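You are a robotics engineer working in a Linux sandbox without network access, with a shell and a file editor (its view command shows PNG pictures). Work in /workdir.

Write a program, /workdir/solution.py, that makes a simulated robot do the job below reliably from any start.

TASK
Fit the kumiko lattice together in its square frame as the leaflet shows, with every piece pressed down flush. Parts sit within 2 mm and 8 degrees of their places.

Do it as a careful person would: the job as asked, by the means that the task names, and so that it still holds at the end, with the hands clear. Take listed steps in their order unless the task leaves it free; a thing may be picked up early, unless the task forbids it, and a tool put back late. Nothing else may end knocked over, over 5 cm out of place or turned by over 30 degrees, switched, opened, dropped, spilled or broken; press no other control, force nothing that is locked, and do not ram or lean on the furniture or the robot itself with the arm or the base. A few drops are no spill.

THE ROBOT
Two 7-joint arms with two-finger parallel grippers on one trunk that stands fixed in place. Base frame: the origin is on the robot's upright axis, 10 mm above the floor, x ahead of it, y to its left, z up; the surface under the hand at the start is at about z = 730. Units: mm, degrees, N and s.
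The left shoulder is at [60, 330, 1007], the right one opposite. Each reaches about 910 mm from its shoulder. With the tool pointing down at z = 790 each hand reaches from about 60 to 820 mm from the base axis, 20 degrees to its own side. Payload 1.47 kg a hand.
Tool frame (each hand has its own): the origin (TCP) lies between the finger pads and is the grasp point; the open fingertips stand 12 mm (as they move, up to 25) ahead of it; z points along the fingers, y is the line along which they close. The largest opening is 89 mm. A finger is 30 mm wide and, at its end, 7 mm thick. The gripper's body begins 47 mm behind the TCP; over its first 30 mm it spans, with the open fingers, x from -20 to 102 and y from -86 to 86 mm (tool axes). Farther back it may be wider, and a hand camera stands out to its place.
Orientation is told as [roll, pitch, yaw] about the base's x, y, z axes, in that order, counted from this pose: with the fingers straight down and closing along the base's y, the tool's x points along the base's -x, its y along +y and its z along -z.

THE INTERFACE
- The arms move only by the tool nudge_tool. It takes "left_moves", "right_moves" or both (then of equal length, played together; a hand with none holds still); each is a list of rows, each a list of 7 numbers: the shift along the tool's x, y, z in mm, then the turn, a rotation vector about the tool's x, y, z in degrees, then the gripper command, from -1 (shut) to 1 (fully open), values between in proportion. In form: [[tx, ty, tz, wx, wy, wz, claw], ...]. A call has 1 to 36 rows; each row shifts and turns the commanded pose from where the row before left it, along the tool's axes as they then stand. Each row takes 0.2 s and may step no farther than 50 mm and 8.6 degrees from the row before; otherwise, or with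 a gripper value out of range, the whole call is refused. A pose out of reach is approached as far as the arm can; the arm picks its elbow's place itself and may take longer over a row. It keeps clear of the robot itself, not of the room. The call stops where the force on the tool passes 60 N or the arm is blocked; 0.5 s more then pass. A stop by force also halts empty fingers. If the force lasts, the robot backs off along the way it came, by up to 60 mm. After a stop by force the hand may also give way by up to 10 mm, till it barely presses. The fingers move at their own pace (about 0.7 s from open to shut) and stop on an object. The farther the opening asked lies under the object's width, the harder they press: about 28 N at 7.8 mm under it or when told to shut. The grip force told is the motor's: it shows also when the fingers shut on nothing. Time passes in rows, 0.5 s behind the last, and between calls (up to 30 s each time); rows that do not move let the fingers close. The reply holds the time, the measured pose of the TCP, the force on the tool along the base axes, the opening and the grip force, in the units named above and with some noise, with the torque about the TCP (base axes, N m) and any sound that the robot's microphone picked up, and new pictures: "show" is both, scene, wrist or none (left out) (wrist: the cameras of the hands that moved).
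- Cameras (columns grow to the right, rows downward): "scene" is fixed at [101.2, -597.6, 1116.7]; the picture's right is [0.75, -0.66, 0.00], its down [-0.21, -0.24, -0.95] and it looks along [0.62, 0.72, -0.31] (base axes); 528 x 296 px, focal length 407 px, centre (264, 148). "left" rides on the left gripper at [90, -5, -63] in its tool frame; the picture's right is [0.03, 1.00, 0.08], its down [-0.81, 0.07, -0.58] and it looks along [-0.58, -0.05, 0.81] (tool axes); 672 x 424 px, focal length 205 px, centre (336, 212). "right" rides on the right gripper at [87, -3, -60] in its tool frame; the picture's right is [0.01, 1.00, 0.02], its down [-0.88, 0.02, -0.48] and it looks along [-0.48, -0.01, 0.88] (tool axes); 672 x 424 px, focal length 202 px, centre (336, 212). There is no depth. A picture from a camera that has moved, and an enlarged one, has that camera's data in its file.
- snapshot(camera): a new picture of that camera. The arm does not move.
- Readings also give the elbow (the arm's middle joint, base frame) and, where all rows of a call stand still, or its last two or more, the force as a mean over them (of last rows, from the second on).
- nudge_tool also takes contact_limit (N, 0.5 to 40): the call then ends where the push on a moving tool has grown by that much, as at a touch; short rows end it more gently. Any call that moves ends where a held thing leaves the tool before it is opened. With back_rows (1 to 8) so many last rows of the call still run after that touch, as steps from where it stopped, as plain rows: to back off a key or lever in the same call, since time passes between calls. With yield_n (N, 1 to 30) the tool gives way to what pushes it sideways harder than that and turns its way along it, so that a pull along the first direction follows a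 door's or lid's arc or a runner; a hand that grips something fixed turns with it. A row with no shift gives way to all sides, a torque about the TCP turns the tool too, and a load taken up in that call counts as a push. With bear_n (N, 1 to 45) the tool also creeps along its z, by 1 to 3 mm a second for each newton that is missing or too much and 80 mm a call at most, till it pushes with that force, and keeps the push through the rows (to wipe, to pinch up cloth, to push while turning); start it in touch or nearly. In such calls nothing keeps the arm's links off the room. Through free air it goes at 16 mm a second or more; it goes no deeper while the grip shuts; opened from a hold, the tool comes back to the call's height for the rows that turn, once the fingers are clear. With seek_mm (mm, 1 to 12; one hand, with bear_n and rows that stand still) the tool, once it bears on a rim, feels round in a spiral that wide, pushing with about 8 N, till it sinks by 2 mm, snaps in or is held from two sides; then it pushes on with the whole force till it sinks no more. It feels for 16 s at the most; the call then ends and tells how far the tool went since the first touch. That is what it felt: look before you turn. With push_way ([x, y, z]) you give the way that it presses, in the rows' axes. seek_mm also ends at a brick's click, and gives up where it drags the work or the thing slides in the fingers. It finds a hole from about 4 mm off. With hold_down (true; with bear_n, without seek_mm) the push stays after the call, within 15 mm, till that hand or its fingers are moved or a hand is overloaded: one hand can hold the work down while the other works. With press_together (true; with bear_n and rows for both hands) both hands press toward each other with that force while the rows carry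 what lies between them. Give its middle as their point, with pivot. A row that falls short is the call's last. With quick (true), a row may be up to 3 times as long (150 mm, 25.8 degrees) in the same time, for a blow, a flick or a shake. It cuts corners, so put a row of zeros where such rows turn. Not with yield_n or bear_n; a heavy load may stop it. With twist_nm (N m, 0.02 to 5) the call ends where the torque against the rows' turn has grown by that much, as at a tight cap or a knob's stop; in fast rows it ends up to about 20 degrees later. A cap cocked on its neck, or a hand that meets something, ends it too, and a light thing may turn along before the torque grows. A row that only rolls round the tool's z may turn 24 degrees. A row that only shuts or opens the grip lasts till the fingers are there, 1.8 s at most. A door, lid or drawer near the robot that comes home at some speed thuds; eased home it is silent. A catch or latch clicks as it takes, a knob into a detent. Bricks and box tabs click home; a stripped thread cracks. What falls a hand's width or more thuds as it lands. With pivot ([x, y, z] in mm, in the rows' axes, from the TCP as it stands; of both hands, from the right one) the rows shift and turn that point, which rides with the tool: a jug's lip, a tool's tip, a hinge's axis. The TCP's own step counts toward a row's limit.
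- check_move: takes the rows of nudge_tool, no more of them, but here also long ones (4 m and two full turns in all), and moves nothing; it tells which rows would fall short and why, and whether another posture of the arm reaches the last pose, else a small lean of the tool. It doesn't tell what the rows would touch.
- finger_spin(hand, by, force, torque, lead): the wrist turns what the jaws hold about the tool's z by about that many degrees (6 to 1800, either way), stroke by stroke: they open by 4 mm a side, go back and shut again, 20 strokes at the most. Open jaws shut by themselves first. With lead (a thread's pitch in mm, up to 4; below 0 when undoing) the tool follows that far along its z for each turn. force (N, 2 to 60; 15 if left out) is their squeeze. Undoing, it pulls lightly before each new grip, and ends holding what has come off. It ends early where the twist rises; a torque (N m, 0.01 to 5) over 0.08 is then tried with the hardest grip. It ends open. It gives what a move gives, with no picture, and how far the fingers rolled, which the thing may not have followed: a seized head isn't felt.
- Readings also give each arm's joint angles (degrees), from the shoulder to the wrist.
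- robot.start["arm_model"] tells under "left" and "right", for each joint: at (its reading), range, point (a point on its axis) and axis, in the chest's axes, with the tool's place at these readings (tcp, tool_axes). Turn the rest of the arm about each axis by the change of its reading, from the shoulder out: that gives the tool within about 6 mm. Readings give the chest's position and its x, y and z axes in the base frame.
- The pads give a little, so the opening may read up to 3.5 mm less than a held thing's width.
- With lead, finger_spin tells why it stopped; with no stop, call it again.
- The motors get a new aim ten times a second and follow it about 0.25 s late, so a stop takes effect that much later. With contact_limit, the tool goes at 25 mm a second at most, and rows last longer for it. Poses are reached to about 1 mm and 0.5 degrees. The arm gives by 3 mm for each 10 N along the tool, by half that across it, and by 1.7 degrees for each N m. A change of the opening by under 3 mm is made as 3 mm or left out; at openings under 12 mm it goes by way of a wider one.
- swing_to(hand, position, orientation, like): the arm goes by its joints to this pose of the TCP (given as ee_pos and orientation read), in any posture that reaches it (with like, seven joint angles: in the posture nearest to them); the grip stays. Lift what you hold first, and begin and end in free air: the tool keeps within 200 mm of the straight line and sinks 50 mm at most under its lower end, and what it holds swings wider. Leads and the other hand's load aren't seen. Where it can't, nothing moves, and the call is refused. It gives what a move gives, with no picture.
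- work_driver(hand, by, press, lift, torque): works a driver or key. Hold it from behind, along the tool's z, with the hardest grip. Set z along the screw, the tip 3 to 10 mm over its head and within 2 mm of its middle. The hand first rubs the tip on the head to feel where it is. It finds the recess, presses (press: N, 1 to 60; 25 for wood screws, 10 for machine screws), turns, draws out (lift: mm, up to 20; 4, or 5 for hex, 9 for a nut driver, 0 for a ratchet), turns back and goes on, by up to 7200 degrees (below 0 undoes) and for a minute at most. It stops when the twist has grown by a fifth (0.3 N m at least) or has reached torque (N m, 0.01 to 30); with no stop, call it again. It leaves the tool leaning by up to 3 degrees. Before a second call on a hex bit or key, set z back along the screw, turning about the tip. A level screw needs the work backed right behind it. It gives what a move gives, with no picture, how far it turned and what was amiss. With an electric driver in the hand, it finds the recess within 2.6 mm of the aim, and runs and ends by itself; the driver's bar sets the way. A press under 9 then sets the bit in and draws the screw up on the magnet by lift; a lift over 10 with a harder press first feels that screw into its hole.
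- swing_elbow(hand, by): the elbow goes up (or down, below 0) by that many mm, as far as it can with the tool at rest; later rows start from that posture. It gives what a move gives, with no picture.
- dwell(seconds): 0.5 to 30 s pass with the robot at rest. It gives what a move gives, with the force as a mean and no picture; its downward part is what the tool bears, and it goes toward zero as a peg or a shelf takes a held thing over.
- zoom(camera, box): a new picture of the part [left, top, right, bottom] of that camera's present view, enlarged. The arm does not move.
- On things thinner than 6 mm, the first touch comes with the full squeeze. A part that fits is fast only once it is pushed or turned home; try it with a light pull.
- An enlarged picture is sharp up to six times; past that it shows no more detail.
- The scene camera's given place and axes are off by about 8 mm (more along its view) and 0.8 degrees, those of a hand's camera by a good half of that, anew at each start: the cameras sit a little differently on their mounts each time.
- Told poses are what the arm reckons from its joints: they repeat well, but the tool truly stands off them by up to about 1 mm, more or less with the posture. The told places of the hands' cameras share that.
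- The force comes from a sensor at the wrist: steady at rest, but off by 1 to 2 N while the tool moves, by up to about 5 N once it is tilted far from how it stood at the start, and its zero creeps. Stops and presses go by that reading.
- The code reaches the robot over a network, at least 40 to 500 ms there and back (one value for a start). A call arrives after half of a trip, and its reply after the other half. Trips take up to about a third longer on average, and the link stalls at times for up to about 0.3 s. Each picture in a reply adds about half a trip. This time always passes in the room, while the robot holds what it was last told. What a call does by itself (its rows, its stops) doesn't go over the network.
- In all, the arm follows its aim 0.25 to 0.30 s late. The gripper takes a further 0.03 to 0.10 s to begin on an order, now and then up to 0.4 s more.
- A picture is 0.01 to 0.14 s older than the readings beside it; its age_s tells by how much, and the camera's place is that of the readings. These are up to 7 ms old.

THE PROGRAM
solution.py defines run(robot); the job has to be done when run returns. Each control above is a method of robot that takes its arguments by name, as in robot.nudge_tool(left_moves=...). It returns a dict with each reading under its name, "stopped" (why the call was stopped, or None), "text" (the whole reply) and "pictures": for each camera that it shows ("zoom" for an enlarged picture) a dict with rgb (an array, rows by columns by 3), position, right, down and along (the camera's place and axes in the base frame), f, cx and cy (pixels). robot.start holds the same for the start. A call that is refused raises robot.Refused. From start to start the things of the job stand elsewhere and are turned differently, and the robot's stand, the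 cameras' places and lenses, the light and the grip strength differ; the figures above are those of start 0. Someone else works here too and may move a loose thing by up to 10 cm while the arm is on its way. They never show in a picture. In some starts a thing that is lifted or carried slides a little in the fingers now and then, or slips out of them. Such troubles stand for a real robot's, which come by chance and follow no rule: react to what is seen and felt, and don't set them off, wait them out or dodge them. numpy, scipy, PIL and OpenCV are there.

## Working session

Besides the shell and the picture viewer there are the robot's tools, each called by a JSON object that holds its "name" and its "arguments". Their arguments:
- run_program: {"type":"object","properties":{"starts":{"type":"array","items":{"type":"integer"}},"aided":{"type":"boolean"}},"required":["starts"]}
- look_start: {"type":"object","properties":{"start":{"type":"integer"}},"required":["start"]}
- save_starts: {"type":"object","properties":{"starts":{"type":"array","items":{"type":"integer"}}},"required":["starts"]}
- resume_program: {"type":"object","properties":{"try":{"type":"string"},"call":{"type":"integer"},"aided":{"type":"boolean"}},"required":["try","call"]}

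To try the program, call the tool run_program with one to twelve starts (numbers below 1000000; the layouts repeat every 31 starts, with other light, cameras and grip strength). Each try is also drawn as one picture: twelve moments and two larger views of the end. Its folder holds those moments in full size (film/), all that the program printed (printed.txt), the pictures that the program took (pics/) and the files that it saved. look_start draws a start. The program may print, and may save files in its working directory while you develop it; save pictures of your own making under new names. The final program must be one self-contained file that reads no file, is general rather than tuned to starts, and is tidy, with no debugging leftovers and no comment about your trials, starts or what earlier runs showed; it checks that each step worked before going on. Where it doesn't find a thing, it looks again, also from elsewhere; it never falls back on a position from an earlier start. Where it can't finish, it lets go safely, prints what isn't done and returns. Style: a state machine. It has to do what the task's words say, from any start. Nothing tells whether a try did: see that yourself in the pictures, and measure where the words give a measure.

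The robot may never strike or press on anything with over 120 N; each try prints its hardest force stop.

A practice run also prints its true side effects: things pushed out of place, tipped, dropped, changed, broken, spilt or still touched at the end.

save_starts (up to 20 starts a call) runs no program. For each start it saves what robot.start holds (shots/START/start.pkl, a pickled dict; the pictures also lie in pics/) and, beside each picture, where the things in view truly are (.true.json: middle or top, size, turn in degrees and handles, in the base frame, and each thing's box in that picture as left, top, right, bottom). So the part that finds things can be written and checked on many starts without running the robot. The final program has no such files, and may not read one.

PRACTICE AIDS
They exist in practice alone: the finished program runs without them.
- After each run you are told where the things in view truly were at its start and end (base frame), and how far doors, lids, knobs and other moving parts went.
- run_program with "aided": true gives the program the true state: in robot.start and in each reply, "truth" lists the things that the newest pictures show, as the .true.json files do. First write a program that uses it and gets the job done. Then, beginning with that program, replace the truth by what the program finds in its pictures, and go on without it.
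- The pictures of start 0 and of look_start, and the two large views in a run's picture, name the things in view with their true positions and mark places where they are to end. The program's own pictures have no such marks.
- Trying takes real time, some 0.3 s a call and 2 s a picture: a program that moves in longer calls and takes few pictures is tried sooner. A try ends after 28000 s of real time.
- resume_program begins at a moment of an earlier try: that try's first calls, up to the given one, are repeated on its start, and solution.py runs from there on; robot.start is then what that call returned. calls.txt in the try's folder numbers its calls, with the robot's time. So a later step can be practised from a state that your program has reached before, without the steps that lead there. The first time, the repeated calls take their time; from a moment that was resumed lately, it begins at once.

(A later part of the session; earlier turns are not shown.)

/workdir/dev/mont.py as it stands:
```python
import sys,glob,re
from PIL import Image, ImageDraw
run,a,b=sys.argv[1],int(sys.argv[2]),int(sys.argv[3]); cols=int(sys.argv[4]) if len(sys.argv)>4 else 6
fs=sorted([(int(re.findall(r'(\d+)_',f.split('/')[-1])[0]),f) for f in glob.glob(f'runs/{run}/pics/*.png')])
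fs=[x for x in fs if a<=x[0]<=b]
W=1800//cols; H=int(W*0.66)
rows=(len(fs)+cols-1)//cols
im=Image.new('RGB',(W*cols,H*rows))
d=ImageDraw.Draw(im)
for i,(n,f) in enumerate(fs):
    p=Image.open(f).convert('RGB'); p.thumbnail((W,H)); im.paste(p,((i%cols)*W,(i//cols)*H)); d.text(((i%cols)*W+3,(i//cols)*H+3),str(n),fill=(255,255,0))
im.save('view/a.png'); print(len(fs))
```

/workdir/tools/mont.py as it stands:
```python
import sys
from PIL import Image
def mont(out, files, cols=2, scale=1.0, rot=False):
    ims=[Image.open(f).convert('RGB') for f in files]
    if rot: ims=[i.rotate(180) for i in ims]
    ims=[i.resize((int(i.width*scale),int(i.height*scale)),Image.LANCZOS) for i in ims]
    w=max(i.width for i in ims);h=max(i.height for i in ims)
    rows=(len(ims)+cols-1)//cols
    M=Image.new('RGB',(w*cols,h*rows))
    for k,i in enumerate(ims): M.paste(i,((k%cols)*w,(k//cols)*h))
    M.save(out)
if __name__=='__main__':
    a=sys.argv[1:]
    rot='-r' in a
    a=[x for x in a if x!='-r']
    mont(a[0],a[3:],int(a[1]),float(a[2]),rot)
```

```bash
cd /workdir; cat src/e_plan.py
```

```text
# ---------------------------------------------------------------- planning

# Where a piece belongs; `pose` is in the frame's axes.
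Place = namedtuple("Place", "step name kind stance pose")
# A way to hold a piece; `hand` is in the piece's axes, and `middle` is where the pads bear on it.
Grasp = namedtuple("Grasp", "cost hand middle width depth")
# A grasp on a piece where it lies; `hand` is in the base's axes.
Pick = namedtuple("Pick", "cost hand opening spin")
# A piece is taken and brought to `target`; `then` names the state of the job that follows the grasp.
Plan = namedtuple("Plan", "cost piece arm grasp pick target then")
# The shut fingers come down at `hand` and slide the piece along by moving `way`.
Shove = namedtuple("Shove", "cost piece arm hand way")

# Where, on the table, both arms reach with ease.
HANDY = np.array([540.0, 0.0])
SHOVE_RUN_UP = 5.0
# A cross piece has pointed ends and topples easily.
SHOVE_COSTS = {"frame": 4.0, "bar": 3.0, "cross": 14.0}
# How far the frame may be slid from where it stood at first.
FRAME_LEEWAY = 30.0
# The hand's leans in a grasp, and the twist at which it takes a toppled cross piece from end to end.
LEANS, BY_THE_TIPS = (0, 8, 15, 22, 29, 36, 43, 50, -10), 90
SPINS = {"bar": (0, 180), "cross": (0, 180), "diamond": range(0, 360, 90), "ring": range(0, 360, 15)}


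def leaflet_places(unit):
    """Every piece's place, in the leaflet's order."""
    cell = PITCH * unit
    corners = [("far left", 1, 1), ("far right", 1, -1), ("near left", -1, 1), ("near right", -1, -1)]
    sides = [("far", 1, 0), ("near", -1, 0), ("left", 0, 1), ("right", 0, -1)]
    places = [Place(2, f"{name} long bar", "bar", NOTCH_UP, shift(x * cell / 2) @ turn(z=90))
              for name, x, _ in sides[:2]]
    places += [Place(3, f"{name} long bar", "bar", NOTCH_DOWN, shift(y=y * cell / 2)) for name, _, y in sides[2:]]
    for step, layer, stance, angle in ((4, "lower", NOTCH_UP, 45), (5, "upper", NOTCH_DOWN, -45)):
        places += [Place(step, f"{name} {layer} cross piece", "cross", stance,
                         shift(x * cell, y * cell) @ turn(z=angle * x * y)) for name, x, y in corners]
    places += [Place(6, f"{name} diamond", "diamond", 0, shift(x * cell, y * cell)) for name, x, y in sides]
    return places + [Place(7, "ring", "ring", 0, Pose())]


def finger_points(opening):
    """Points on the outsides of the two fingers, in the hand's axes."""
    profile = (0, 0), (7.3, 0), (14, 12), (14, 24), (25, 42)
    points = [(x, y, z) for x in np.linspace(-15.3, 15.3, 7) for y, z in profile]
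    points += [(x, y, z) for x in (-15.3, 15.3) for z in range(6, 37, 6) for y in (0, 7.3, 14) if z > 10 or y < 10]
    points = np.array(points) + (0, opening / 2, -fingertip(opening))
    return np.array([points, points * (1, -1, 1)])


@functools.cache
def grasps(kind, shape):
    """Ways to hold a piece from above, the firmest, deepest and most upright first."""
    length, _, top = shape.high
    flat = top < 7
    twists = (45, 0) if kind == "diamond" else (0, BY_THE_TIPS) if kind == "cross" and flat else (0,)
    offsets = [0, 5, 10, 15, -8] + ([-11, -15] if flat else [])
    if kind in STRIPS:
        offsets += [side * share * length for side in (-1, 1) for share in (0.45, 0.6, 0.72, 0.85, 1.0)]
    depths = (2 * top - 1.2, 2 * top - 2.2, 2 * top + 3) if flat else (5.5, 9, 2 * top - 5.5, 2 * top - 2.5)
    pad, found = np.array([(x, 0, z) for x in range(-14, 15, 2) for z in np.arange(0.5, 22)]), []
    for twist, lean, offset, depth in itertools.product(twists, LEANS, offsets, depths):
        width = np.ptp((turn(z=-twist) @ shape.vertices)[:, 1])
        height = top - depth + FINGER_WIDTH / 2 * abs(np.sin(np.radians(lean)))
        tips = turn(z=twist) @ shift(offset, 0, height) @ turn(y=-lean)
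        inset, risk = (4.0, 3.0) if twist == BY_THE_TIPS else (0.3, 0.0)
        patch = (tips @ pad)[shape.contains(tips @ (pad + (0, width / 2 - inset, 0)))]
        if len(patch) >= (11 if flat else 20):
            middle, reserve = patch.mean(0), (patch[:, 2] < top - min(9.5, top)).sum()
            risk += 60 / len(patch) + 25 / (reserve + 5) + (2 * top - depth - 2.5) / 5
            risk += abs(lean) / 40 + norm(middle[:2]) / length
            found.append(Grasp(risk, tips @ shift(z=fingertip(width)), middle, width, depth))
    return sorted(found, key=lambda grasp: grasp.cost)


def feeling_round(shape, radius):
    """Offsets that rub a piece round in a widening spiral, turning and rocking it a little."""
    share = np.linspace(0, 1, 35)
    reach, angle = radius * np.interp(share, (0, 0.1, 0.85, 1), (0, 0.6, 1, 0)), 2 * np.pi * 4 * share
    swings = np.degrees(0.6 * reach / max(shape.high[0], 45))
    return [shift(r * np.cos(a), r * np.sin(a)) @ turn(0, swing * np.sin(0.4 * a), swing * np.sin(0.65 * a))
            for r, a, swing in zip(reach, angle, swings)]


def handed_stance(stance, giver, spin):
    """The stance of a strip once it has been passed from one hand to the other."""
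    return int(abs(wrap(stance + giver.side * (90 if spin else -90))))


def cheapest(options):
    """The cheapest of the options that exist, if any."""
    return min(filter(None, options), key=lambda option: option.cost, default=None)


class Planner:
    """Finds the safest way to get a piece to its place. A cost is a rough measure of risk."""

    def __init__(self, arms, mat, home, lattice, loose, failed):
        self.arms, self.mat, self.home, self.failed = arms, mat, home, failed
        self.lattice, self.loose, self.bodies = lattice, loose, lattice + loose

    def strain(self, arm, hand):
        """The cost of a hand pose; it is higher at spots where a hand has failed before."""
        if (hand @ BULK)[:, 2].min() < self.mat.level + 40:
            return np.inf
        return arm.strain(hand) + 2 * sum(norm((pose.t - hand.t)[:2]) < 10 for pose in self.failed)

    def grounds(self, hand, opening):
        """Whether a finger would touch the mat or the table."""
        return self.mat.height_of(hand @ finger_points(opening)).min() < 0.5

    def room(self, hand, opening, piece):
        """Each finger's clearance from everything but the piece. Height over a thing counts fourfold."""
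        points = (hand @ finger_points(opening)).reshape(-1, 3)
        room = np.full(len(points), 20.0)
        for body in self.bodies:
            if body is not piece and norm((body.pose.t - hand.t)[:2]) < norm(body.shape.high) + 45 + opening / 2:
                room = np.minimum(room, np.maximum(body.distance(points), 4 * (points[:, 2] - body.top())))
        return room.reshape(2, -1).min(1)

    def pick(self, arm, piece, grasp, spin, least_room=2.0):
        """How the arm can best take the grasp on the piece that way round, if it can.

        For reach or room the hand may roll a little, as a strip rocks square between the pads.
        """
        best = None
        for roll in (0, 10, -10, 18, -18, 26, -26) if piece.kind in STRIPS and piece.stance != ON_SIDE else (0,):
            hand = piece.pose @ turn(z=spin) @ shift(*grasp.middle) @ turn(x=roll) @ shift(*-grasp.middle) @ grasp.hand
            if arm.slack(hand) < -150 or best and best.cost < abs(roll) / 6 + 1:
                break
            strain, width = self.strain(arm, hand), grasp.width + grasp.depth * abs(np.sin(np.radians(roll)))
            if strain == np.inf or self.grounds(hand, width + 2):
                continue
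            room = self.room(hand, width, piece)
            margins = np.minimum(room / 2, 4.5)
            if room.min() > least_room and margins.sum() > max(3.5, 12 - width):
                centred = hand @ shift(y=(margins[0] - margins[1]) / 2)
                opening = min(width + margins.sum(), FULL_OPENING)
                best = cheapest([best, Pick(strain + abs(roll) / 6 + 8 / room.min(), centred, opening, spin)])
        return best

    def best_pick(self, arm, piece, grasp):
        return cheapest(self.pick(arm, piece, grasp, spin) for spin in SPINS[piece.kind])

    def release_height(self, piece, hand, width):
        """How far above that pose the hand must stop for its fingers to open; None if the piece would not be in."""
        for height in np.linspace(0, max(0, 2 * piece.shape.high[2] - 5.3), 5):
            if self.room(hand.shifted(UP * (height + 0.4)), release_opening(width), piece).min() > 1.5:
                return height
        return None

    def put(self, arm, piece, grasp, goal):
        """The cost of the best way round to put the piece at the goal, and that pose of it."""
        options = [(self.strain(arm, goal @ turn(z=spin) @ grasp.hand), spin) for spin in SPINS[piece.kind]]
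        for strain, spin in sorted(options)[:2]:
            target = goal @ turn(z=spin)
            height = self.release_height(piece, target @ grasp.hand, grasp.width) if strain < np.inf else None
            if height is not None:
                return strain + height / (4 if piece.kind == "bar" else 12), target
        return np.inf, None

    def direct(self, pieces, goal, limit=np.inf):
        """The best plan that takes one of these like pieces to the goal in one grasp, if any."""
        best = None
        for grasp, arm in itertools.product(grasps(pieces[0].kind, pieces[0].shape), self.arms):
            if grasp.cost + 0.5 > limit:
                break
            strain, target = self.put(arm, pieces[0], grasp, goal)
            for piece in pieces:
                pick = grasp.cost + strain + 0.4 < limit and self.best_pick(arm, piece, grasp)
                if pick and grasp.cost + strain + pick.cost < limit:
                    limit = grasp.cost + strain + pick.cost
                    best = Plan(limit, piece, arm, grasp, pick, target, "carry")
        return best

    def free_spots(self, piece):
        """Copies of the piece at level, uncluttered places; first those on the mat and handy to both arms."""
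        half, spots = self.mat.half, []
        outlines = [body.outline() for body in self.bodies if body is not piece]
        for x, y, yaw in itertools.product(np.arange(-half[0] - 70, 60, 25), range(-300, 301, 30), (90, 0)):
            ground = -MAT_THICKNESS if x < -half[0] else 0
            pose = self.mat.pose @ shift(x, y, ground + piece.shape.high[2]) @ turn(z=yaw)
            spots.append(Body(piece.kind, piece.shape, pose, piece.stance))
        spots.sort(key=lambda spot: norm(spot.pose.t[:2] - HANDY) + 100 * (self.mat.beyond(spot.pose.t) > 0))
        for spot in spots:
            beyond = self.mat.beyond(spot.pose @ spot.shape.vertices)
            level = beyond.min() > 18 or beyond.max() < -18
            untried = all(norm((pose.t - spot.pose.t)[:2]) > 60 for pose in self.failed)
            if level and untried and all(gap(spot.outline(), outline) > 30 for outline in outlines):
                if spot.stance != ON_SIDE or self.turning(spot, NOTCH_UP) and self.turning(spot, NOTCH_DOWN):
                    yield spot

    def relay(self, pieces, goal, limit=np.inf):
        """A plan that sets one of the pieces down where it can be taken afresh for the goal."""
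        for spot in itertools.islice(self.free_spots(pieces[0]), 0, 30, 10):
            second = self.direct([spot], goal)
            first = second and self.direct(pieces, spot.pose, limit - second.cost)
            if first:
                return first._replace(cost=first.cost + second.cost, then="relay")
        return None

    def resting_place(self, arm, piece, grasp):
        """A free pose at which the arm can set down the piece that it holds."""
        for spot in self.free_spots(piece):
            cost, target = self.put(arm, piece, grasp, spot.pose)
            if cost < 1:
                return target
        raise Trouble("there is no room to set a piece down")

    def clearing(self, piece):
        """A move that gets the piece to a free and handy spot, or nearer to that."""
        best = cheapest(self.direct([piece], spot.pose) for spot in itertools.islice(self.free_spots(piece), 0, 30, 10))
        return best._replace(then="relay") if best else self.freeing(piece)

    def turning(self, strip, stance):
        """A plan that takes the strip by one end, so that handing it over rolls it toward that stance."""
        options = []
        for grasp, arm, spin in itertools.product(grasps(strip.kind, strip.shape), self.arms, SPINS[strip.kind]):
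            nearer = abs(handed_stance(strip.stance, arm, spin) - stance) < abs(strip.stance - stance)
            by_its_end = -60 < grasp.middle[0] < -20 and grasp.hand.tilt() < 1
            pick = nearer and by_its_end and self.pick(arm, strip, grasp, spin)
            if pick:
                options.append(Plan(grasp.cost + pick.cost, strip, arm, grasp, pick, None, "hand_over"))
        return cheapest(options)

    def taking(self, piece, limit, care=1.0):
        """The best plan, under the limit, just to take the piece. `care` is how much a firm grasp matters."""
        best = None
        for grasp, arm in itertools.product(grasps(piece.kind, piece.shape), self.arms):
            pick = care * grasp.cost + 0.5 < limit and self.best_pick(arm, piece, grasp)
            if pick and care * grasp.cost + pick.cost < limit:
                limit = care * grasp.cost + pick.cost
                best = Plan(limit, piece, arm, grasp, pick, None, None)
        return best

    def taking_after(self, body, way, piece, limit):
        """The like, once the body has slid that way; None if it has no room for that."""
        group = self.lattice if body.kind == "frame" else [body]
        homes, outline = [member.pose for member in group], body.outline()
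        swept = cv2.convexHull(np.r_[outline, outline + way[:2]].astype(np.float32))[:, 0]
        beyond = self.mat.beyond(body.pose @ body.shape.vertices + way)
        level = beyond.mean() < -12 if self.mat.beyond(body.pose.t) < 0 else beyond.min() > 3
        others = [other.outline() for other in self.bodies if other not in group]
        if not level or any(gap(swept, other) < min(4, gap(outline, other) - 1) for other in others):
            return None
        if body.kind == "frame" and norm(body.pose.t + way - self.home) > FRAME_LEEWAY:
            return None
        for member in group:
            member.pose = member.pose.shifted(way)
        plan = self.taking(piece, limit)
        for member, home in zip(group, homes):
            member.pose = home
        return plan

    def shove(self, body, lane, distance):
        """The best way to slide the body that far along the x of `lane`: a strip by its end, the frame from inside."""
        best, (length, _, top), way = None, body.shape.high, lane.R[:, 0] * (distance + SHOVE_RUN_UP)
        face = length * FRAME_IN / FRAME_OUT if body.kind == "frame" else -length
        for twist, skew, lean in itertools.product((0, 90, 180, 270), (0, 6, -6), (0, 10, 20, 35)):
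            attitude = turn(z=twist + skew) @ turn(y=-lean)
            points = (attitude @ finger_points(0)).reshape(-1, 3)
            z = 3 - top - points[:, 2].min()
            front = points[points[:, 2] + z < top + 2, 0].max()
            edge = points[(points[:, 2] + z < top - 3) & (points[:, 0] > front - 12), 1]
            overhangs = attitude.R[0, 2] > 0.4
            if overhangs or not len(edge):
                continue
            for cover, side, arm in itertools.product((7, 5, 3), (-1, 1), self.arms):
                hand = lane @ shift(face - SHOVE_RUN_UP - front, side * (cover - (side * edge).max()), z) @ attitude
                cost = self.strain(arm, hand) + self.strain(arm, hand.shifted(way))
                cost += (lean + abs(skew)) / 30 + (7 - cover) / 5
                if cost < (best.cost if best else np.inf) and not self.grounds(hand, 0):
                    room = min(self.room(hand.shifted(way * share), 0, body).min() for share in np.linspace(0, 1, 4))
                    best = cheapest([best, room > 1.8 and Shove(cost + 3 / room, body, arm, hand, way)])
        return best and best._replace(cost=best.cost + SHOVE_COSTS[body.kind])

    def nudge(self, pinch, way):
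        """The plan that moves a strip a little that way, for which a slight hold will do."""
        target = (pinch.piece.pose @ turn(z=pinch.pick.spin)).shifted(way)
        hand = target @ pinch.grasp.hand
        cost = 1 + pinch.cost / 2 + self.strain(pinch.arm, hand)
        if cost < np.inf and self.release_height(pinch.piece, hand, pinch.grasp.width) == 0:
            return pinch._replace(cost=cost, target=target, then="nudge")
        return None

    def freeing(self, piece):
        """The best small move, of the piece or of what is beside it, after which the piece is easier to take."""
        now = self.taking(piece, 7.0)
        options, limit = [], now.cost - 2 if now else 5.0
        for body in [self.lattice[0], *self.loose] if limit > 2 else []:
            if body.kind not in SHOVE_COSTS or body.pose.tilt() > 4 or gap(body.outline(), piece.outline()) > 20:
                continue
            pinch = body.kind in STRIPS and self.taking(body, 16.0, care=0.6)
            for spin, distance in itertools.product((0, 90, 180, 270), (14, 22, 35, 50, 70, 90)):
                lane = shift(*body.pose.t) @ turn(z=body.pose.yaw() + spin)
                after = self.taking_after(body, lane.R[:, 0] * distance, piece, limit)
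                if after:
                    move = cheapest([(body.kind == "frame" or spin in (0, 180)) and self.shove(body, lane, distance),
                                     pinch and distance <= 50 and self.nudge(pinch, lane.R[:, 0] * distance)])
                    options.append(move and move._replace(cost=move.cost + after.cost + distance / 100))
        return cheapest(options)

    def next_move(self, pieces, goal):
        """The safest Plan or Shove toward getting one of these like pieces to the goal, if any."""
        best = self.direct(pieces, goal)
        if not best or best.cost > 4:
            best = cheapest([best, self.relay(pieces, goal, best.cost if best else np.inf)])
        if not best or best.cost > 5.5:
            best = cheapest([best, *(self.freeing(piece) for piece in pieces)])
        return best
```

```bash
cd /workdir && cat src/a_geometry.py src/b_vision.py
```

```text
"""Fit the kumiko lattice together in its frame.

The hand cameras are calibrated on the empty frame and the loose pieces are
surveyed. Each piece is then fetched, lined up over its place by eye, let in by
touch and pressed flush, in the leaflet's order. Job is the state machine.
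"""
import contextlib
import functools
import itertools
from collections import Counter, namedtuple

import cv2
import numpy as np
from scipy.optimize import least_squares
from scipy.spatial.transform import Rotation

# The kit's proportions, in kit units. The size of a unit is measured on the frame.
FRAME_OUT, FRAME_IN, FRAME_SIDE, FRAME_HEIGHT = 103.0, 86.16, 22.5, 26.0
PITCH, SLOT_WIDTH, SLOT_END, HEIGHT = 60.0, 8.75, 92.5, 16.0
BAR_LENGTH, BAR_WIDTH, BAR_NOTCH = 183.76, 8.04, 8.65
CROSS_LENGTH, CROSS_WIDTH, CROSS_NOTCH = 71.83, 6.1, 6.9
DIAMOND_OUT, DIAMOND_IN = (25.6, 7.15), (21.25, 5.32)
RING_OUT, RING_IN = 25.4, 20.0
USUAL_UNIT = 1.11

# The mat under the kit, in mm.
MAT_SIZE, MAT_THICKNESS = (330.0, 730.0), 9.0

# The gripper, in mm.
FULL_OPENING, FINGER_WIDTH = 88.8, 30.0

UP = np.array([0.0, 0.0, 1.0])


# ---------------------------------------------------------------- geometry

class Pose:
    """A rigid transform. `a @ b` chains poses, or maps points out of a's axes."""

    def __init__(self, R=np.eye(3), t=(0, 0, 0)):
        self.R, self.t = np.asarray(R, float), np.asarray(t, float)

    def __matmul__(self, other):
        if isinstance(other, Pose):
            R = self.R @ other.R
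            orthonormal = 1.5 * R - 0.5 * R @ R.T @ R
            return Pose(orthonormal, self.R @ other.t + self.t)
        return np.asarray(other) @ self.R.T + self.t

    @staticmethod
    def of(six):
        """The pose given by a shift and a rotation vector in degrees."""
        return Pose(Rotation.from_rotvec(six[3:], degrees=True).as_matrix(), six[:3])

    def six(self):
        return np.r_[self.t, Rotation.from_matrix(self.R).as_rotvec(degrees=True)]

    def inv(self):
        return Pose(self.R.T, -self.t @ self.R)

    def shifted(self, by):
        return Pose(self.R, self.t + by)

    def yaw(self):
        return np.degrees(np.arctan2(self.R[1, 0] - self.R[0, 1], self.R[0, 0] + self.R[1, 1]))

    def tilt(self):
        return np.degrees(np.arccos(np.clip(self.R[2, 2], -1, 1)))


def shift(x=0.0, y=0.0, z=0.0):
    return Pose(t=(x, y, z))


def turn(x=0.0, y=0.0, z=0.0):
    return Pose(cv2.Rodrigues(np.radians([x, y, z]))[0])


def wrap(angle, period=360.0):
    return (angle + period / 2) % period - period / 2


def norm(vectors):
    return np.linalg.norm(vectors, axis=-1)


def direction(vectors):
    return vectors / (norm(vectors)[..., None] + 1e-9)


def dot(a, b):
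    return (a * b).sum(-1)


def rectangle(x0, x1, y0, y1):
    return np.array([[x0, y0], [x1, y0], [x1, y1], [x0, y1]], float)


def turned(polygon, angle):
    return polygon @ turn(z=angle).R[:2, :2].T


class Shape:
    """A solid made of convex prisms (polygon, bottom, top), with points on its edges."""

    def __init__(self, prisms, scale=1.0, roll=0):
        R = turn(x=roll).R
        self.planes = np.zeros((len(prisms), max(len(p[0]) for p in prisms) + 2, 4))
        self.planes[..., 3] = 1
        self.corners, edges = [], []
        for planes, (polygon, bottom, top) in zip(self.planes, prisms):
            low, high = (np.c_[polygon, np.full(len(polygon), z)] * scale @ R.T for z in (bottom, top))
            sides, up = direction(np.cross(low - np.roll(low, 1, 0), R[:, 2])), R[:, 2]
            normals = np.r_[sides, [up, -up]]
            planes[:len(normals)] = np.c_[normals, dot(normals, np.r_[low, high[:1], low[:1]])]
            self.corners.append(np.r_[low, high])
            for i, side in enumerate(sides):
                edges += [self._along(high[i - 1], high[i], side, up),
                          self._along(low[i - 1], low[i], side, -up),
                          self._along(low[i - 1], high[i - 1], side, sides[i - 1])]
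        self.vertices = np.concatenate(self.corners)
        self.low, self.high = self.vertices.min(0), self.vertices.max(0)
        edges = np.concatenate(edges)
        point, _, a, b = edges.transpose(1, 0, 2)
        on_a, on_b = (direction(m * dot(a, b)[:, None] - n) for m, n in ((a, b), (b, a)))
        seam = self.contains(point + 0.05 * a + 0.3 * on_a) | self.contains(point + 0.05 * b + 0.3 * on_b)
        point -= 0.07 * (a + b) * (1 - dot(a, b))[:, None]
        self.edges = edges[~seam]
        self.top_edges = self.edges[self.edges[:, 0, 2] > self.high[2] - 0.3]

    @staticmethod
    def _along(start, end, face_a, face_b):
        """Samples of an edge: point, direction and the normals of the two faces that meet there."""
        length = norm(end - start)
        count = max(1, int(0.8 * length ** 0.7))
        share = (0.6 + (np.arange(count) + 0.5) / count * (length - 1.2)) / length
        points = start + share[:, None] * (end - start)
        return np.stack(np.broadcast_arrays(points, direction(end - start), face_a, face_b), 1)

    def distance(self, points):
        """How far the points lie outside the solid's faces; negative within it."""
        return (self.planes[..., :3] @ points.T - self.planes[..., 3:]).max(1).min(0)

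    def contains(self, points):
        inside = ((points > self.low) & (points < self.high)).all(1)
        inside[inside] = self.distance(points[inside]) < 0
        return inside

    def hides(self, points, eye):
        """Which of the points the solid hides from the eye."""
        rays = eye - points + 1e-7
        a, b = (self.low - points) / rays, (self.high - points) / rays
        hit = np.minimum(a, b).max(1).clip(0) < np.maximum(a, b).min(1).clip(None, 1)
        slope = self.planes[..., :3] @ rays[hit].T + 1e-9
        cut = (self.planes[..., 3:] - self.planes[..., :3] @ points[hit].T) / slope
        hit[hit] = (np.where(slope < 0, cut, 0).max(1) < np.where(slope > 0, cut, 1).min(1)).any(0)
        return hit


def frame_prisms():
    near, far = PITCH / 2 - SLOT_WIDTH / 2, PITCH / 2 + SLOT_WIDTH / 2
    rail = [rectangle(SLOT_END, FRAME_OUT, -SLOT_END, FRAME_OUT)]
    rail += [rectangle(FRAME_IN, SLOT_END, *span) for span in ((-FRAME_IN, -far), (-near, near), (far, SLOT_END))]
    floor = rectangle(-FRAME_OUT, FRAME_OUT, -FRAME_OUT, FRAME_OUT), HEIGHT / 2 - FRAME_SIDE, -HEIGHT / 2
    return [floor] + [(turned(part, 90 * k), -HEIGHT / 2, HEIGHT / 2) for k in range(4) for part in rail]


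def strip_prisms(outline, teeth):
    return [(outline, -HEIGHT / 2, -0.2)] + [(tooth, -0.2, HEIGHT / 2) for tooth in teeth]


def bar_prisms():
    end, near, far = BAR_LENGTH / 2, PITCH / 2 - BAR_NOTCH / 2, PITCH / 2 + BAR_NOTCH / 2
    parts = [rectangle(*span, -BAR_WIDTH / 2, BAR_WIDTH / 2)
             for span in ((-end, end), (-end, -far), (-near, near), (far, end))]
    return strip_prisms(parts[0], parts[1:])


def cross_prisms():
    end, side, notch = CROSS_LENGTH / 2, CROSS_WIDTH / 2, CROSS_NOTCH / 2
    arm = np.array([[end - side, -side], [end, 0], [end - side, side], [notch, side], [notch, -side]])
    return strip_prisms(np.r_[arm[:3], -arm[:3]], [arm, -arm])


def hoop_prisms(outer, inner, repeats):
    outer, inner = (np.concatenate([turned(np.array(part), 360 * k / repeats) for k in range(repeats)])
                    for part in (outer, inner))
    return [(np.array([inner[k - 1], outer[k - 1], outer[k], inner[k]]), -HEIGHT / 2, HEIGHT / 2)
            for k in range(len(outer))]


PRISMS = {
    "frame": frame_prisms(),
    "bar": bar_prisms(),
    "cross": cross_prisms(),
    "diamond": hoop_prisms(*([(a, -b), (a, b)] for a, b in (DIAMOND_OUT, DIAMOND_IN)), 4),
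    "ring": hoop_prisms([(RING_OUT, 0)], [(RING_IN, 0)], 48),
}


def fingertip(opening):
    """How far the fingertips stand ahead of the TCP; they swing on an arc."""
    return np.sqrt(55.0 ** 2 - (opening / 2 - 9.0) ** 2) - 29.9


def gripper_shape(opening):
    """The parts of the gripper that get in its camera's way, in the hand's axes."""
    y, tip = opening / 2, fingertip(opening)
    side = [(rectangle(-17, 17, y - 0.2, y + 9), tip - 45, tip + 2),
            (rectangle(-17, 17, y + 3, y + 19), tip - 70, tip - 9),
            (rectangle(-22, 22, y + 3, y + 32), tip - 75, tip - 42),
            (rectangle(-22, 22, 8, 66 + y / 2), -90, tip - 62)]
    body = rectangle(-42, 42, -70, 70), -200, -66
    return Shape([body] + side + [(-polygon, bottom, top) for polygon, bottom, top in side], roll=180)


class Body:
    """A shape at a pose. A strip's stance is its roll: notch up, sideways or down."""

    def __init__(self, kind, shape, pose, stance=0):
        self.kind, self.shape, self.pose, self.stance = kind, shape, pose, stance

    def outline(self):
        """The convex outline, seen from above."""
        return cv2.convexHull((self.pose @ self.shape.vertices)[:, :2].astype(np.float32))[:, 0]

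    def distance(self, points):
        return self.shape.distance(self.pose.inv() @ points)

    def top(self):
        return (self.pose @ self.shape.vertices)[:, 2].max()


# ------------------------------------------------------------------ vision

def sample(image, pixels, outside=None):
    """The image's values between its pixels; past its border, `outside` or else the border's own."""
    flat = pixels.astype(np.float32).reshape(len(pixels), -1, 2)
    border = cv2.BORDER_REPLICATE if outside is None else cv2.BORDER_CONSTANT
    values = cv2.remap(image, flat, None, cv2.INTER_LINEAR, borderMode=border, borderValue=(outside or 0,) * 3)
    return values.reshape(pixels.shape[:-1] + image.shape[2:])


def chroma(linear):
    """Redness and blueness of linear colours, as log ratios to green."""
    logs = np.log(linear + 0.002)
    return logs[..., ::2] - logs[..., 1:2]


class View:
    """A hand camera's picture, with the camera's pose and the gripper in front of it."""

    def __init__(self, picture, mount, gripper):
        self.image = cv2.GaussianBlur((picture["rgb"].astype(np.float32) / 255) ** 2.2, (0, 0), 0.8)
        axes = np.array([picture[name] for name in ("right", "down", "along")]).T
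        self.told = Pose(Rotation.from_matrix(axes).as_matrix(), picture["position"])
        self.pose, self.gripper = self.told @ mount, gripper
        self.focal, self.centre = picture["f"], np.array([picture["cx"], picture["cy"]]) - 0.5
        self.size, self.grey = np.array(self.image.shape[1::-1]), np.full(3, 0.5 * self.image.mean())

    def project(self, points):
        local = self.pose.inv() @ points
        return local[..., :2] / np.maximum(local[..., 2:], 1.0) * self.focal + self.centre

    def sees(self, points, bodies=()):
        pixels = self.project(points)
        seen = ((pixels > 4) & (pixels < self.size - 5)).all(1)
        for body in (self.gripper, *bodies):
            into = body.pose.inv()
            seen[seen] = ~body.shape.hides(into @ points[seen], into @ self.pose.t)
        return seen

    def mask(self, bodies):
        mask = np.zeros(self.image.shape[:2], np.uint8)
        for body in bodies:
            for corners in body.shape.corners:
                pixels = self.project(body.pose @ corners).clip(-9999, 9999)
                cv2.fillConvexPoly(mask, cv2.convexHull(pixels.round().astype(np.int32)), 1)
        return mask > 0

    def colours_at(self, points, hidden_by=()):
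        """The linear colours at a grid of points; NaN where they are out of sight."""
        image = self.image.copy()
        image[self.mask([self.gripper, *hidden_by])] = np.nan
        return sample(image, self.project(points), np.nan)


def visible_edges(view, body, bodies):
    """Points, directions and weights of the body's edges that stand free in the view."""
    point, along, a, b = (body.shape.edges @ body.pose.R.T).transpose(1, 0, 2)
    point = point + body.pose.t
    to_eye = direction(view.pose.t - point)
    facing = np.sort([dot(a, to_eye), dot(b, to_eye)], 0)
    crease = facing[0] > 0
    keep = (facing[1] > 0) & ~(crease & ((dot(a, b) > 0.9) | (facing[0] < 0.07)))
    keep[keep] = view.sees((point + 0.15 * (a + b))[keep], bodies)
    for other in bodies:
        if other is not body:
            into = other.pose.inv()
            for probe in (point + 1.3 * a - 0.8 * b, point + 1.3 * b - 0.8 * a):
                keep[keep] = ~other.shape.contains(into @ probe[keep])
    return point[keep], along[keep], np.where(crease, 0.5, 1.0)[keep]


def edge_candidates(view, pixels, across, reach):
    """Offsets along `across` and strengths (0 to 1) of the picture's edges near the pixels."""
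    offsets = np.arange(-reach - 1.5, reach + 1.6, 0.5)
    along = across[:, None, ::-1] * (1, -1)
    line = pixels[:, None] + offsets[:, None] * across[:, None]
    rows = np.array([sample(view.image, line + k * along) for k in (-1.5, 0, 1.5)])
    profile = rows.mean(0)
    slope = norm(profile[:, 4:] - profile[:, :-4])
    before, here, after = slope[:, :-2], slope[:, 1:-1], slope[:, 2:]
    place = offsets[3:-3] + (0.25 * (before - after) / np.minimum(before - 2 * here + after, -1e-9)).clip(-1, 1)
    tone = 255 * rows ** (1 / 2.2)
    contrast = norm((tone[:, :, 6:] - tone[:, :, :-6]).mean(0)) - norm(tone[2] - tone[0])[:, 3:-3]
    contrast = np.where((here >= before) & (here > after), (contrast - 2).clip(0), 0)
    best = np.argsort(-contrast, 1)[:, :4]
    contrast = np.take_along_axis(contrast, best, 1)
    return np.take_along_axis(place, best, 1), contrast / (contrast + 10)


def fit(views, group, others, spread, slop=0.15, axes=None):
    """Move the bodies of `group`, as one, till their edges lie on edges in the views.

    `spread` is how far off they may be: shift and turn in `axes`, or else in the first body's.
    `slop` is by how many mm the views may disagree with each other.
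    Returns the share of their visible edges that the pictures bear out.
    """
    spread, total = np.array(spread, float), np.zeros(6)
    scatter = np.random.default_rng(0).normal(size=(96, 6)) * (np.arange(96) > 0)[:, None]
    support, pivot = 0.0, group[0].pose.inv() @ (axes or group[0].pose)
    for doubt in (1.0, 0.5, 0.0):
        anchor, found = group[0].pose @ pivot, []
        for view, body in itertools.product(views, group):
            point, along, weight = visible_edges(view, body, [*group, *others])
            if not len(point):
                continue
            pixels = view.project(point)
            across = direction(view.project(point + 0.1 * along) - pixels)[:, ::-1] * (1, -1)
            rate = np.stack([dot(view.project(point + 0.01 * axis) - pixels, across) for axis in anchor.R.T], 1) / 0.01
            jacobian = np.c_[rate, np.radians(np.cross(anchor.inv() @ point, rate))] * spread
            noise = np.hypot(0.5, slop * norm(rate))[:, None]
            reach = min(45, 3 + round(2.5 * doubt * np.percentile(norm(jacobian), 75)))
            place, strength = edge_candidates(view, pixels, across, reach)
            found.append((jacobian / noise, place / noise, strength, weight))
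        if not found:
            return 0.0
        jacobian, place, strength, weight = (np.concatenate(part).astype(np.float32) for part in zip(*found))
        steps = scatter * doubt if doubt else scatter[:1]
        products = (jacobian[:, :, None] * jacobian[:, None]).reshape(-1, 36)
        for blur in (0.5, 0.4, 0.3, 0.2, 0.15, 0.1, 0.05, 0, 0, 0):
            width = np.hypot(1 + 2 * blur, blur * doubt * norm(jacobian))[:, None]
            miss = (place - (steps.astype(np.float32) @ jacobian.T)[..., None]) / width
            agreement = strength * np.exp(-0.5 * np.minimum(miss ** 2, 50))
            pull = 0.2 * agreement * weight[:, None] / width ** 2
            normal = (pull.sum(2) @ products).reshape(-1, 6, 6) + np.eye(6)
            steps = np.linalg.solve(normal, (dot(pull, place) @ jacobian - total)[..., None])[..., 0]
        score = agreement.max(2) @ weight
        best = np.argmax(0.3 * score - 0.5 * norm(steps + total) ** 2)
        total += steps[best]
        move = anchor @ Pose.of(steps[best] * spread) @ anchor.inv()
        for body in group:
            body.pose = move @ body.pose
        support = float(score[best] / weight.sum())
    return support


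class Grid:
    """A top view's raster: rows run along the base's x, columns along its y."""

    def __init__(self, low, high, step):
        self.low, self.step = np.array(low, float), step
        self.xy = np.stack(np.meshgrid(*(np.arange(a, b, step) for a, b in zip(low, high)), indexing="ij"), -1)

    def at_height(self, z):
        return np.dstack([self.xy, np.full(self.xy.shape[:2], z)])

    def paint(self, image, points, value):
        cells = ((points[:, :2] - self.low) / self.step * 16).round().astype(np.int32)
        cv2.fillConvexPoly(image, cv2.convexHull(cells[:, ::-1].copy()), value, cv2.LINE_AA, 4)


def spot_frame(view, unit, heights):
    """The frame's rough pose, at one of these heights, from its blue floor inside a brown rail."""
    grid, best = Grid((330, -420), (1000, 420), 3.0), (-np.inf, None)
    patch = Grid((-150, -150), (151, 151), 3.0).xy / unit
    for z in heights:
        colour = chroma(view.colours_at(grid.at_height(z)))
        blueness = colour[..., 1] - colour[..., 0]
        blueness = np.nan_to_num(np.tanh(blueness))
        for yaw in range(-45, 45, 3):
            radius = abs(turned(patch, -yaw)).max(-1)
            floor, rail = radius < FRAME_IN - 4, (radius > FRAME_IN) & (radius < FRAME_OUT)
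            rim, around = floor & (radius > FRAME_IN - 24), (radius > FRAME_OUT + 2) & (radius < FRAME_OUT + 12)
            kernel = sum(gain * zone / zone.sum() for gain, zone in ((1, floor), (1, rim), (1, around), (-3, rail)))
            score = cv2.filter2D(blueness, -1, kernel, borderType=cv2.BORDER_CONSTANT)
            if score.max() > best[0]:
                x, y = grid.xy.reshape(-1, 2)[score.argmax()]
                best = score.max(), shift(x, y, z) @ turn(z=yaw)
    return best[1]


def solve_calibration(sightings, top=None):
    """Solve for the kit's unit, the frame's pose and each camera's seat on its hand.

    A sighting is (hand index, the camera's told pose, the frame in camera axes and kit units).
    `top` is the height at which the frame's top was felt.
    Also returns how far, in mm, each sighting misses the solution.
    """
    def unpack(x):
        return x[0], shift(*x[1:4]) @ turn(z=x[4]), [Pose.of(x[5:11]), Pose.of(x[11:17])]

    def misses(x):
        unit, frame, mounts = unpack(x)
        return np.array([(frame.inv() @ told @ mounts[hand] @ Pose(seen.R, seen.t * unit)).six()
                         for hand, told, seen in sightings])

    def residuals(x):
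        felt = 0 if top is None else (x[3] + x[0] * HEIGHT / 2 - top) / 0.2
        return np.r_[(misses(x) / np.repeat([0.4, 0.12], 3)).ravel(), x[5:] / np.repeat([6, 0.6, 6, 0.6], 3), felt]

    _, told, seen = sightings[0]
    first = told @ Pose(seen.R, seen.t * USUAL_UNIT)
    x = least_squares(residuals, np.r_[USUAL_UNIT, first.t, first.yaw(), np.zeros(12)], x_scale="jac").x
    return (*unpack(x), norm(misses(x)[:, :3]))
```

```bash
cd /workdir && cat dev/tail.py build.sh final.sh; cat dev/mkresume.py dev/resume.py; ls dev tools; nproc
```

```text
# ======================= development hooks (not in the final program)
import pickle as _pk, time as _tm, zlib as _zl
np.set_printoptions(precision=2, suppress=True, linewidth=200)
_LOG = open('log.txt', 'w'); _N = [0]; _T0=_tm.time()
def log(*a): print('[%d]' % _N[0], *a, file=_LOG, flush=True)
class _Spy:
    def __init__(s, r): s._r = r; s.start = r.start; s.Refused = r.Refused
    def __getattr__(s, n):
        def f(**k):
            _N[0] += 1
            r = getattr(s._r, n)(**k)
            h = k.get('hand') or ('left' if 'left_moves' in k else 'right')
            if h + '_ee_pos' in r:
                o = {a: b for a, b in k.items() if 'moves' not in a and n == 'nudge_tool'}
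                st = (r['stopped'] or '').replace('the commanded pose', '|')
                log('  .', h[0], n[:5], len(k.get(h + '_moves', [])), o or '', 't', r['clock'], r[h + '_ee_pos'], r[h + '_orientation'], 'F', r[h + '_force'], 'M', r[h + '_moment'], 'op', r[h + '_opening'], 'g', r[h + '_gripper_force'], 'q', np.round(r[h + '_joint angles']).astype(int).tolist(), 'ey%d' % r[h + '_elbow'][1], st.split('|')[0].replace('the force on the tool changed by as much as was asked','TOUCH').replace('stopped in row','S'), r.get('sound', ''))
            elif 'pictures' in r: s.last = list(r['pictures'].values())[0]
            return r
        return f
_look = Arm.look; _VF = open('views.pkl', 'wb')
def _look2(self, *a, **k):
    v = _look(self, *a, **k); v.n = _N[0]
    pic = {k: x for k, x in self.robot.last.items() if k != 'rgb'}
    _pk.dump(dict(n=_N[0], hand=self.name, pic=pic, mount=self.mount.six(), pose=self.pose.six(), open=self.opening, zoom=bool(a or k)), _VF); _VF.flush()
    return v
Arm.look = _look2
_fit = fit; _FF = open('fits.pkl', 'wb')
def _bd(b): return (b.kind, b.stance, b.pose.six())
def fit(views, group, others, spread, *a, **k):
    import sys
    fr = sys._getframe(1)
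    while fr.f_code.co_name in ('<listcomp>', 'fit_piece', 'g'): fr = fr.f_back
    who = fr.f_code.co_name; g0 = [_bd(b) for b in group]; p0 = group[0].pose
    m = _fit(views, group, others, spread, *a, **k)
    if who not in ('confirm','<genexpr>'):
        _pk.dump(dict(n=_N[0], who=who, views=[v.n for v in views], before=g0, after=[_bd(b) for b in group], others=[_bd(b) for b in others], spread=spread, axes=k.get('axes') and k['axes'].six(), unit=max(group[0].shape.high[0] / np.concatenate([p[0] for p in PRISMS[group[0].kind]])[:, 0].max(), 0)), _FF); _FF.flush()
        log('    fit', who, group[0].kind, len(group), 'moved', (p0.inv() @ group[0].pose).six(), 'sup %.2f' % m)
    return m
def desc(p):
    if isinstance(p,Shove): return 'SHOVE %s%d %s w%s t%d c%.1f op at %s'%(p.piece.kind[0],p.piece.stance,p.arm.name[0].upper(),p.way[:2].round(),p.hand.tilt(),p.cost,p.piece.pose.six().round(1))
    g=p.grasp;ro=((p.piece.pose@turn(z=p.pick.spin)@g.hand).inv()@p.pick.hand).six()[3:]
    return '%s l%d d%d m%d%s c%.1f op %.1f at %s'%(p.arm.name[0].upper(),round(g.hand.tilt()),g.depth,g.middle[0],' r%d'%norm(ro) if norm(ro)>1 else '',p.cost,p.pick.opening,p.piece.pose.six().round(1))
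_isat = Arm.is_at
def _isat2(self, pose):
    m = (pose.inv() @ self.pose).six()
    if norm(m[:3]) > 5 or norm(m[3:]) > 2: log('NOTE miss', m.round(1))
    return _isat(self, pose)
Arm.is_at = _isat2
def _state(name):
    f = getattr(Job, name)
    @functools.wraps(f)
    def g(self):
        log('STATE', name, self.place and self.place.name); _CUR[:] = [name, self]; _SH.clear()
        if name in ('shove', 'approach'): log('plan', desc(self.plan))
        try: r = f(self)
        except Exception as e:
            log('TROUBLE', e)
            if not isinstance(e, Trouble):
                import traceback; log(traceback.format_exc())
            raise
        if name == 'grasp' and not self.arm.load_width: log('NOTE grasp missed')
        if name == 'line_up': log('held vs plan', (self.plan.grasp.hand @ self.hold.hand.inv()).six(), 'off', (self.target.inv() @ self.piece.pose).six())
        if name == 'let_in': log('RES sank to', (self.target.inv() @ self.arm.pose @ self.hold.hand.inv()).six())
        if name == 'review': log('NOTE review', np.sort(_SH)[:4])
        return r
    setattr(Job, name, g)
_CUR = [None, None]; _SH = []
for _n in 'unfold calibrate gauge survey choose shove approach grasp nudge relay set_down hand_over carry line_up let_in release press inspect recover review finish'.split(): _state(_n)
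def _after(owner, name, hook):
    f = owner[name] if isinstance(owner, dict) else getattr(owner, name)
    def g(*a, **k):
        r = f(*a, **k); hook(r, *a); return r
    owner.__setitem__(name, g) if isinstance(owner, dict) else setattr(owner, name, g)
def _found(r, rated, known, least):
    if least == SURE:
        R = sorted(rated, key=lambda e: -e[0]); D = lambda X: [(p.kind[0], p.stance, round(float(x), 2)) for x, p in X]
        log('found', len(r), D([e for e in R if e[1] in r][-3:]), D([e for e in R if all(gap(e[1].outline(), p.outline()) > -2 for p in r)][:2]))
_G = globals()
_after(Job, 'adopt_calibration', lambda r, s, *a: log('cal', s.kit.unit * 206, s.frame.pose.six(), r))
_after(_G, 'best_pieces', _found)
_after(_G, 'refit', lambda r, v, p, o: p is _CUR[1].plan.piece and log('RES seen %.2f' % r))
_after(_G, 'feeling_round', lambda r, s, radius: log('RES wiggle', radius, 'from %.1f' % _CUR[1].height()))
_after(_G, 'fit_piece', lambda r, v, p, *a: _CUR[0] == 'inspect' and log('RES inspect', (_CUR[1].seated(_CUR[1].place).pose.inv() @ p.pose).six(), '%.2f' % r))
_after(_G, 'colour_share', lambda r, *a: _SH.append(r))
_after(_G, 'find_strays', lambda r, *a: [log('NOTE stray', p.kind, p.stance, p.pose.t.round(), 'tilt %.0f' % p.pose.tilt(), 'r %.2f' % (x + STRAY_DISCOUNT)) for x, p in r])
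_after(Arm, 'press', lambda r, *a: log('RES press %.1f' % r))
_run = run
def run(robot):
    try: _run(_Spy(robot))
    finally: log('END real %.0f' % (_tm.time() - _T0))
#!/bin/sh
cd /workdir; cat src/[a-y]_*.py dev/tail.py "$@" > solution.py; python -m py_compile solution.py && wc -l solution.py
python tools/lint.py
#!/bin/sh
cd /workdir; cat src/[a-y]_*.py > solution.py; python tools/lint.py; wc -l solution.py; md5sum solution.py
# mkresume.py RUN ndone -> dev/resume.py (dev hook: restores calibration and progress, begins with recover)
from y1 import *
d='/workdir/runs/'+sys.argv[1];n=int(sys.argv[2]);kit,fr,mat,_=survey_of(d);R=runviews(d)
M={r['hand']:r['mount'].tolist() for r in R}
L=[l for l in open(d+'/log.txt') if l[0]=='[' and int(l[1:].split(']')[0])<=n]
done=[a.split('inspect ')[1].strip() for a,b in zip(*[[l for l in L if '] STATE' in l][k:] for k in (0,1)]) if 'STATE inspect' in a and 'choose' in b]
open('resume.py','w').write(f'''

def unfold(self):
    self.kit = Kit({kit.unit}); self.frame = self.kit.body('frame', Pose.of(np.array({fr.pose.six().tolist()}))); self.home = self.frame.pose.t
    self.mat = Mat(Pose.of(np.array({mat.pose.six().tolist()})), np.array({mat.half.tolist()}))
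    for a in self.arms: a.mount = Pose.of(np.array({M}[a.name])); a.obstacles = [self.mat.leaflet]
    P = leaflet_places(self.kit.unit); self.done = [p for p in P if p.name in {done}]; self.todo = [p for p in P if p.name not in {done}]
    log('cal', self.kit.unit * 206, self.frame.pose.six())
    return self.recover
Job.unfold = unfold
_run2 = run
def run(robot):
    robot.start.setdefault('pictures', {{}})
    for h in ('left', 'right'): robot.start['pictures'][h] = robot.snapshot(camera=h)['pictures'][h]
    _run2(robot)
''');print(done)


def unfold(self):
    self.kit = Kit(1.0393278904873657); self.frame = self.kit.body('frame', Pose.of(np.array([704.77, -108.71, 763.65, 0.0, 0.0, -3.24]))); self.home = self.frame.pose.t
    self.mat = Mat(Pose.of(np.array([704.77, -108.71, 744.9420979712274, 0.0, 0.0, -3.4999999999999996])), np.array([158.0, 372.0]))
    for a in self.arms: a.mount = Pose.of(np.array({'left': [-2.1674387011484146, -1.3773447705485282, 1.1888111460704196, 0.2344690142762249, -0.21704980544063063, 0.46192087372655105], 'right': [-0.7731032585594428, 3.733758737634127, 15.175157282571755, 0.2789845008806498, 0.2671430440673237, 0.2869756063321817]}[a.name])); a.obstacles = [self.mat.leaflet]
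    P = leaflet_places(self.kit.unit); self.done = [p for p in P if p.name in ['far long bar', 'near long bar', 'left long bar', 'right long bar']]; self.todo = [p for p in P if p.name not in ['far long bar', 'near long bar', 'left long bar', 'right long bar']]
    log('cal', self.kit.unit * 206, self.frame.pose.six())
    return self.recover
Job.unfold = unfold
_run2 = run
def run(robot):
    robot.start.setdefault('pictures', {})
    for h in ('left', 'right'): robot.start['pictures'][h] = robot.snapshot(camera=h)['pictures'][h]
    _run2(robot)
dev:
base0.py
base1.py
cal.pkl
cal2.pkl
collect1.py
colours.npy
elb.py
fin.py
fit0.py
inject.py
lay.py
lib.py
mkresume.py
mont.py
resume.py
t1.py
t2.py
t3.py
t4.py
t5.py
tail.py
tv.py
u1.py
u2.py
u3.py
u4.py
u5.py
u6.py
u7.py
u8.py
v.py
w1.py
w2.py
x1.pkl
y1.py
y2.py
y3.py
y4.py
z1.py
z10.py
z11.py
z12.py
z2.py
z3.py
z4.py
z5.py
z6.py
z7.py
z8.py
z9.py

tools:
ed.py
ev.py
lg.sh
lint.py
mont.py
rec.py
sm.py
sum.py
2
```

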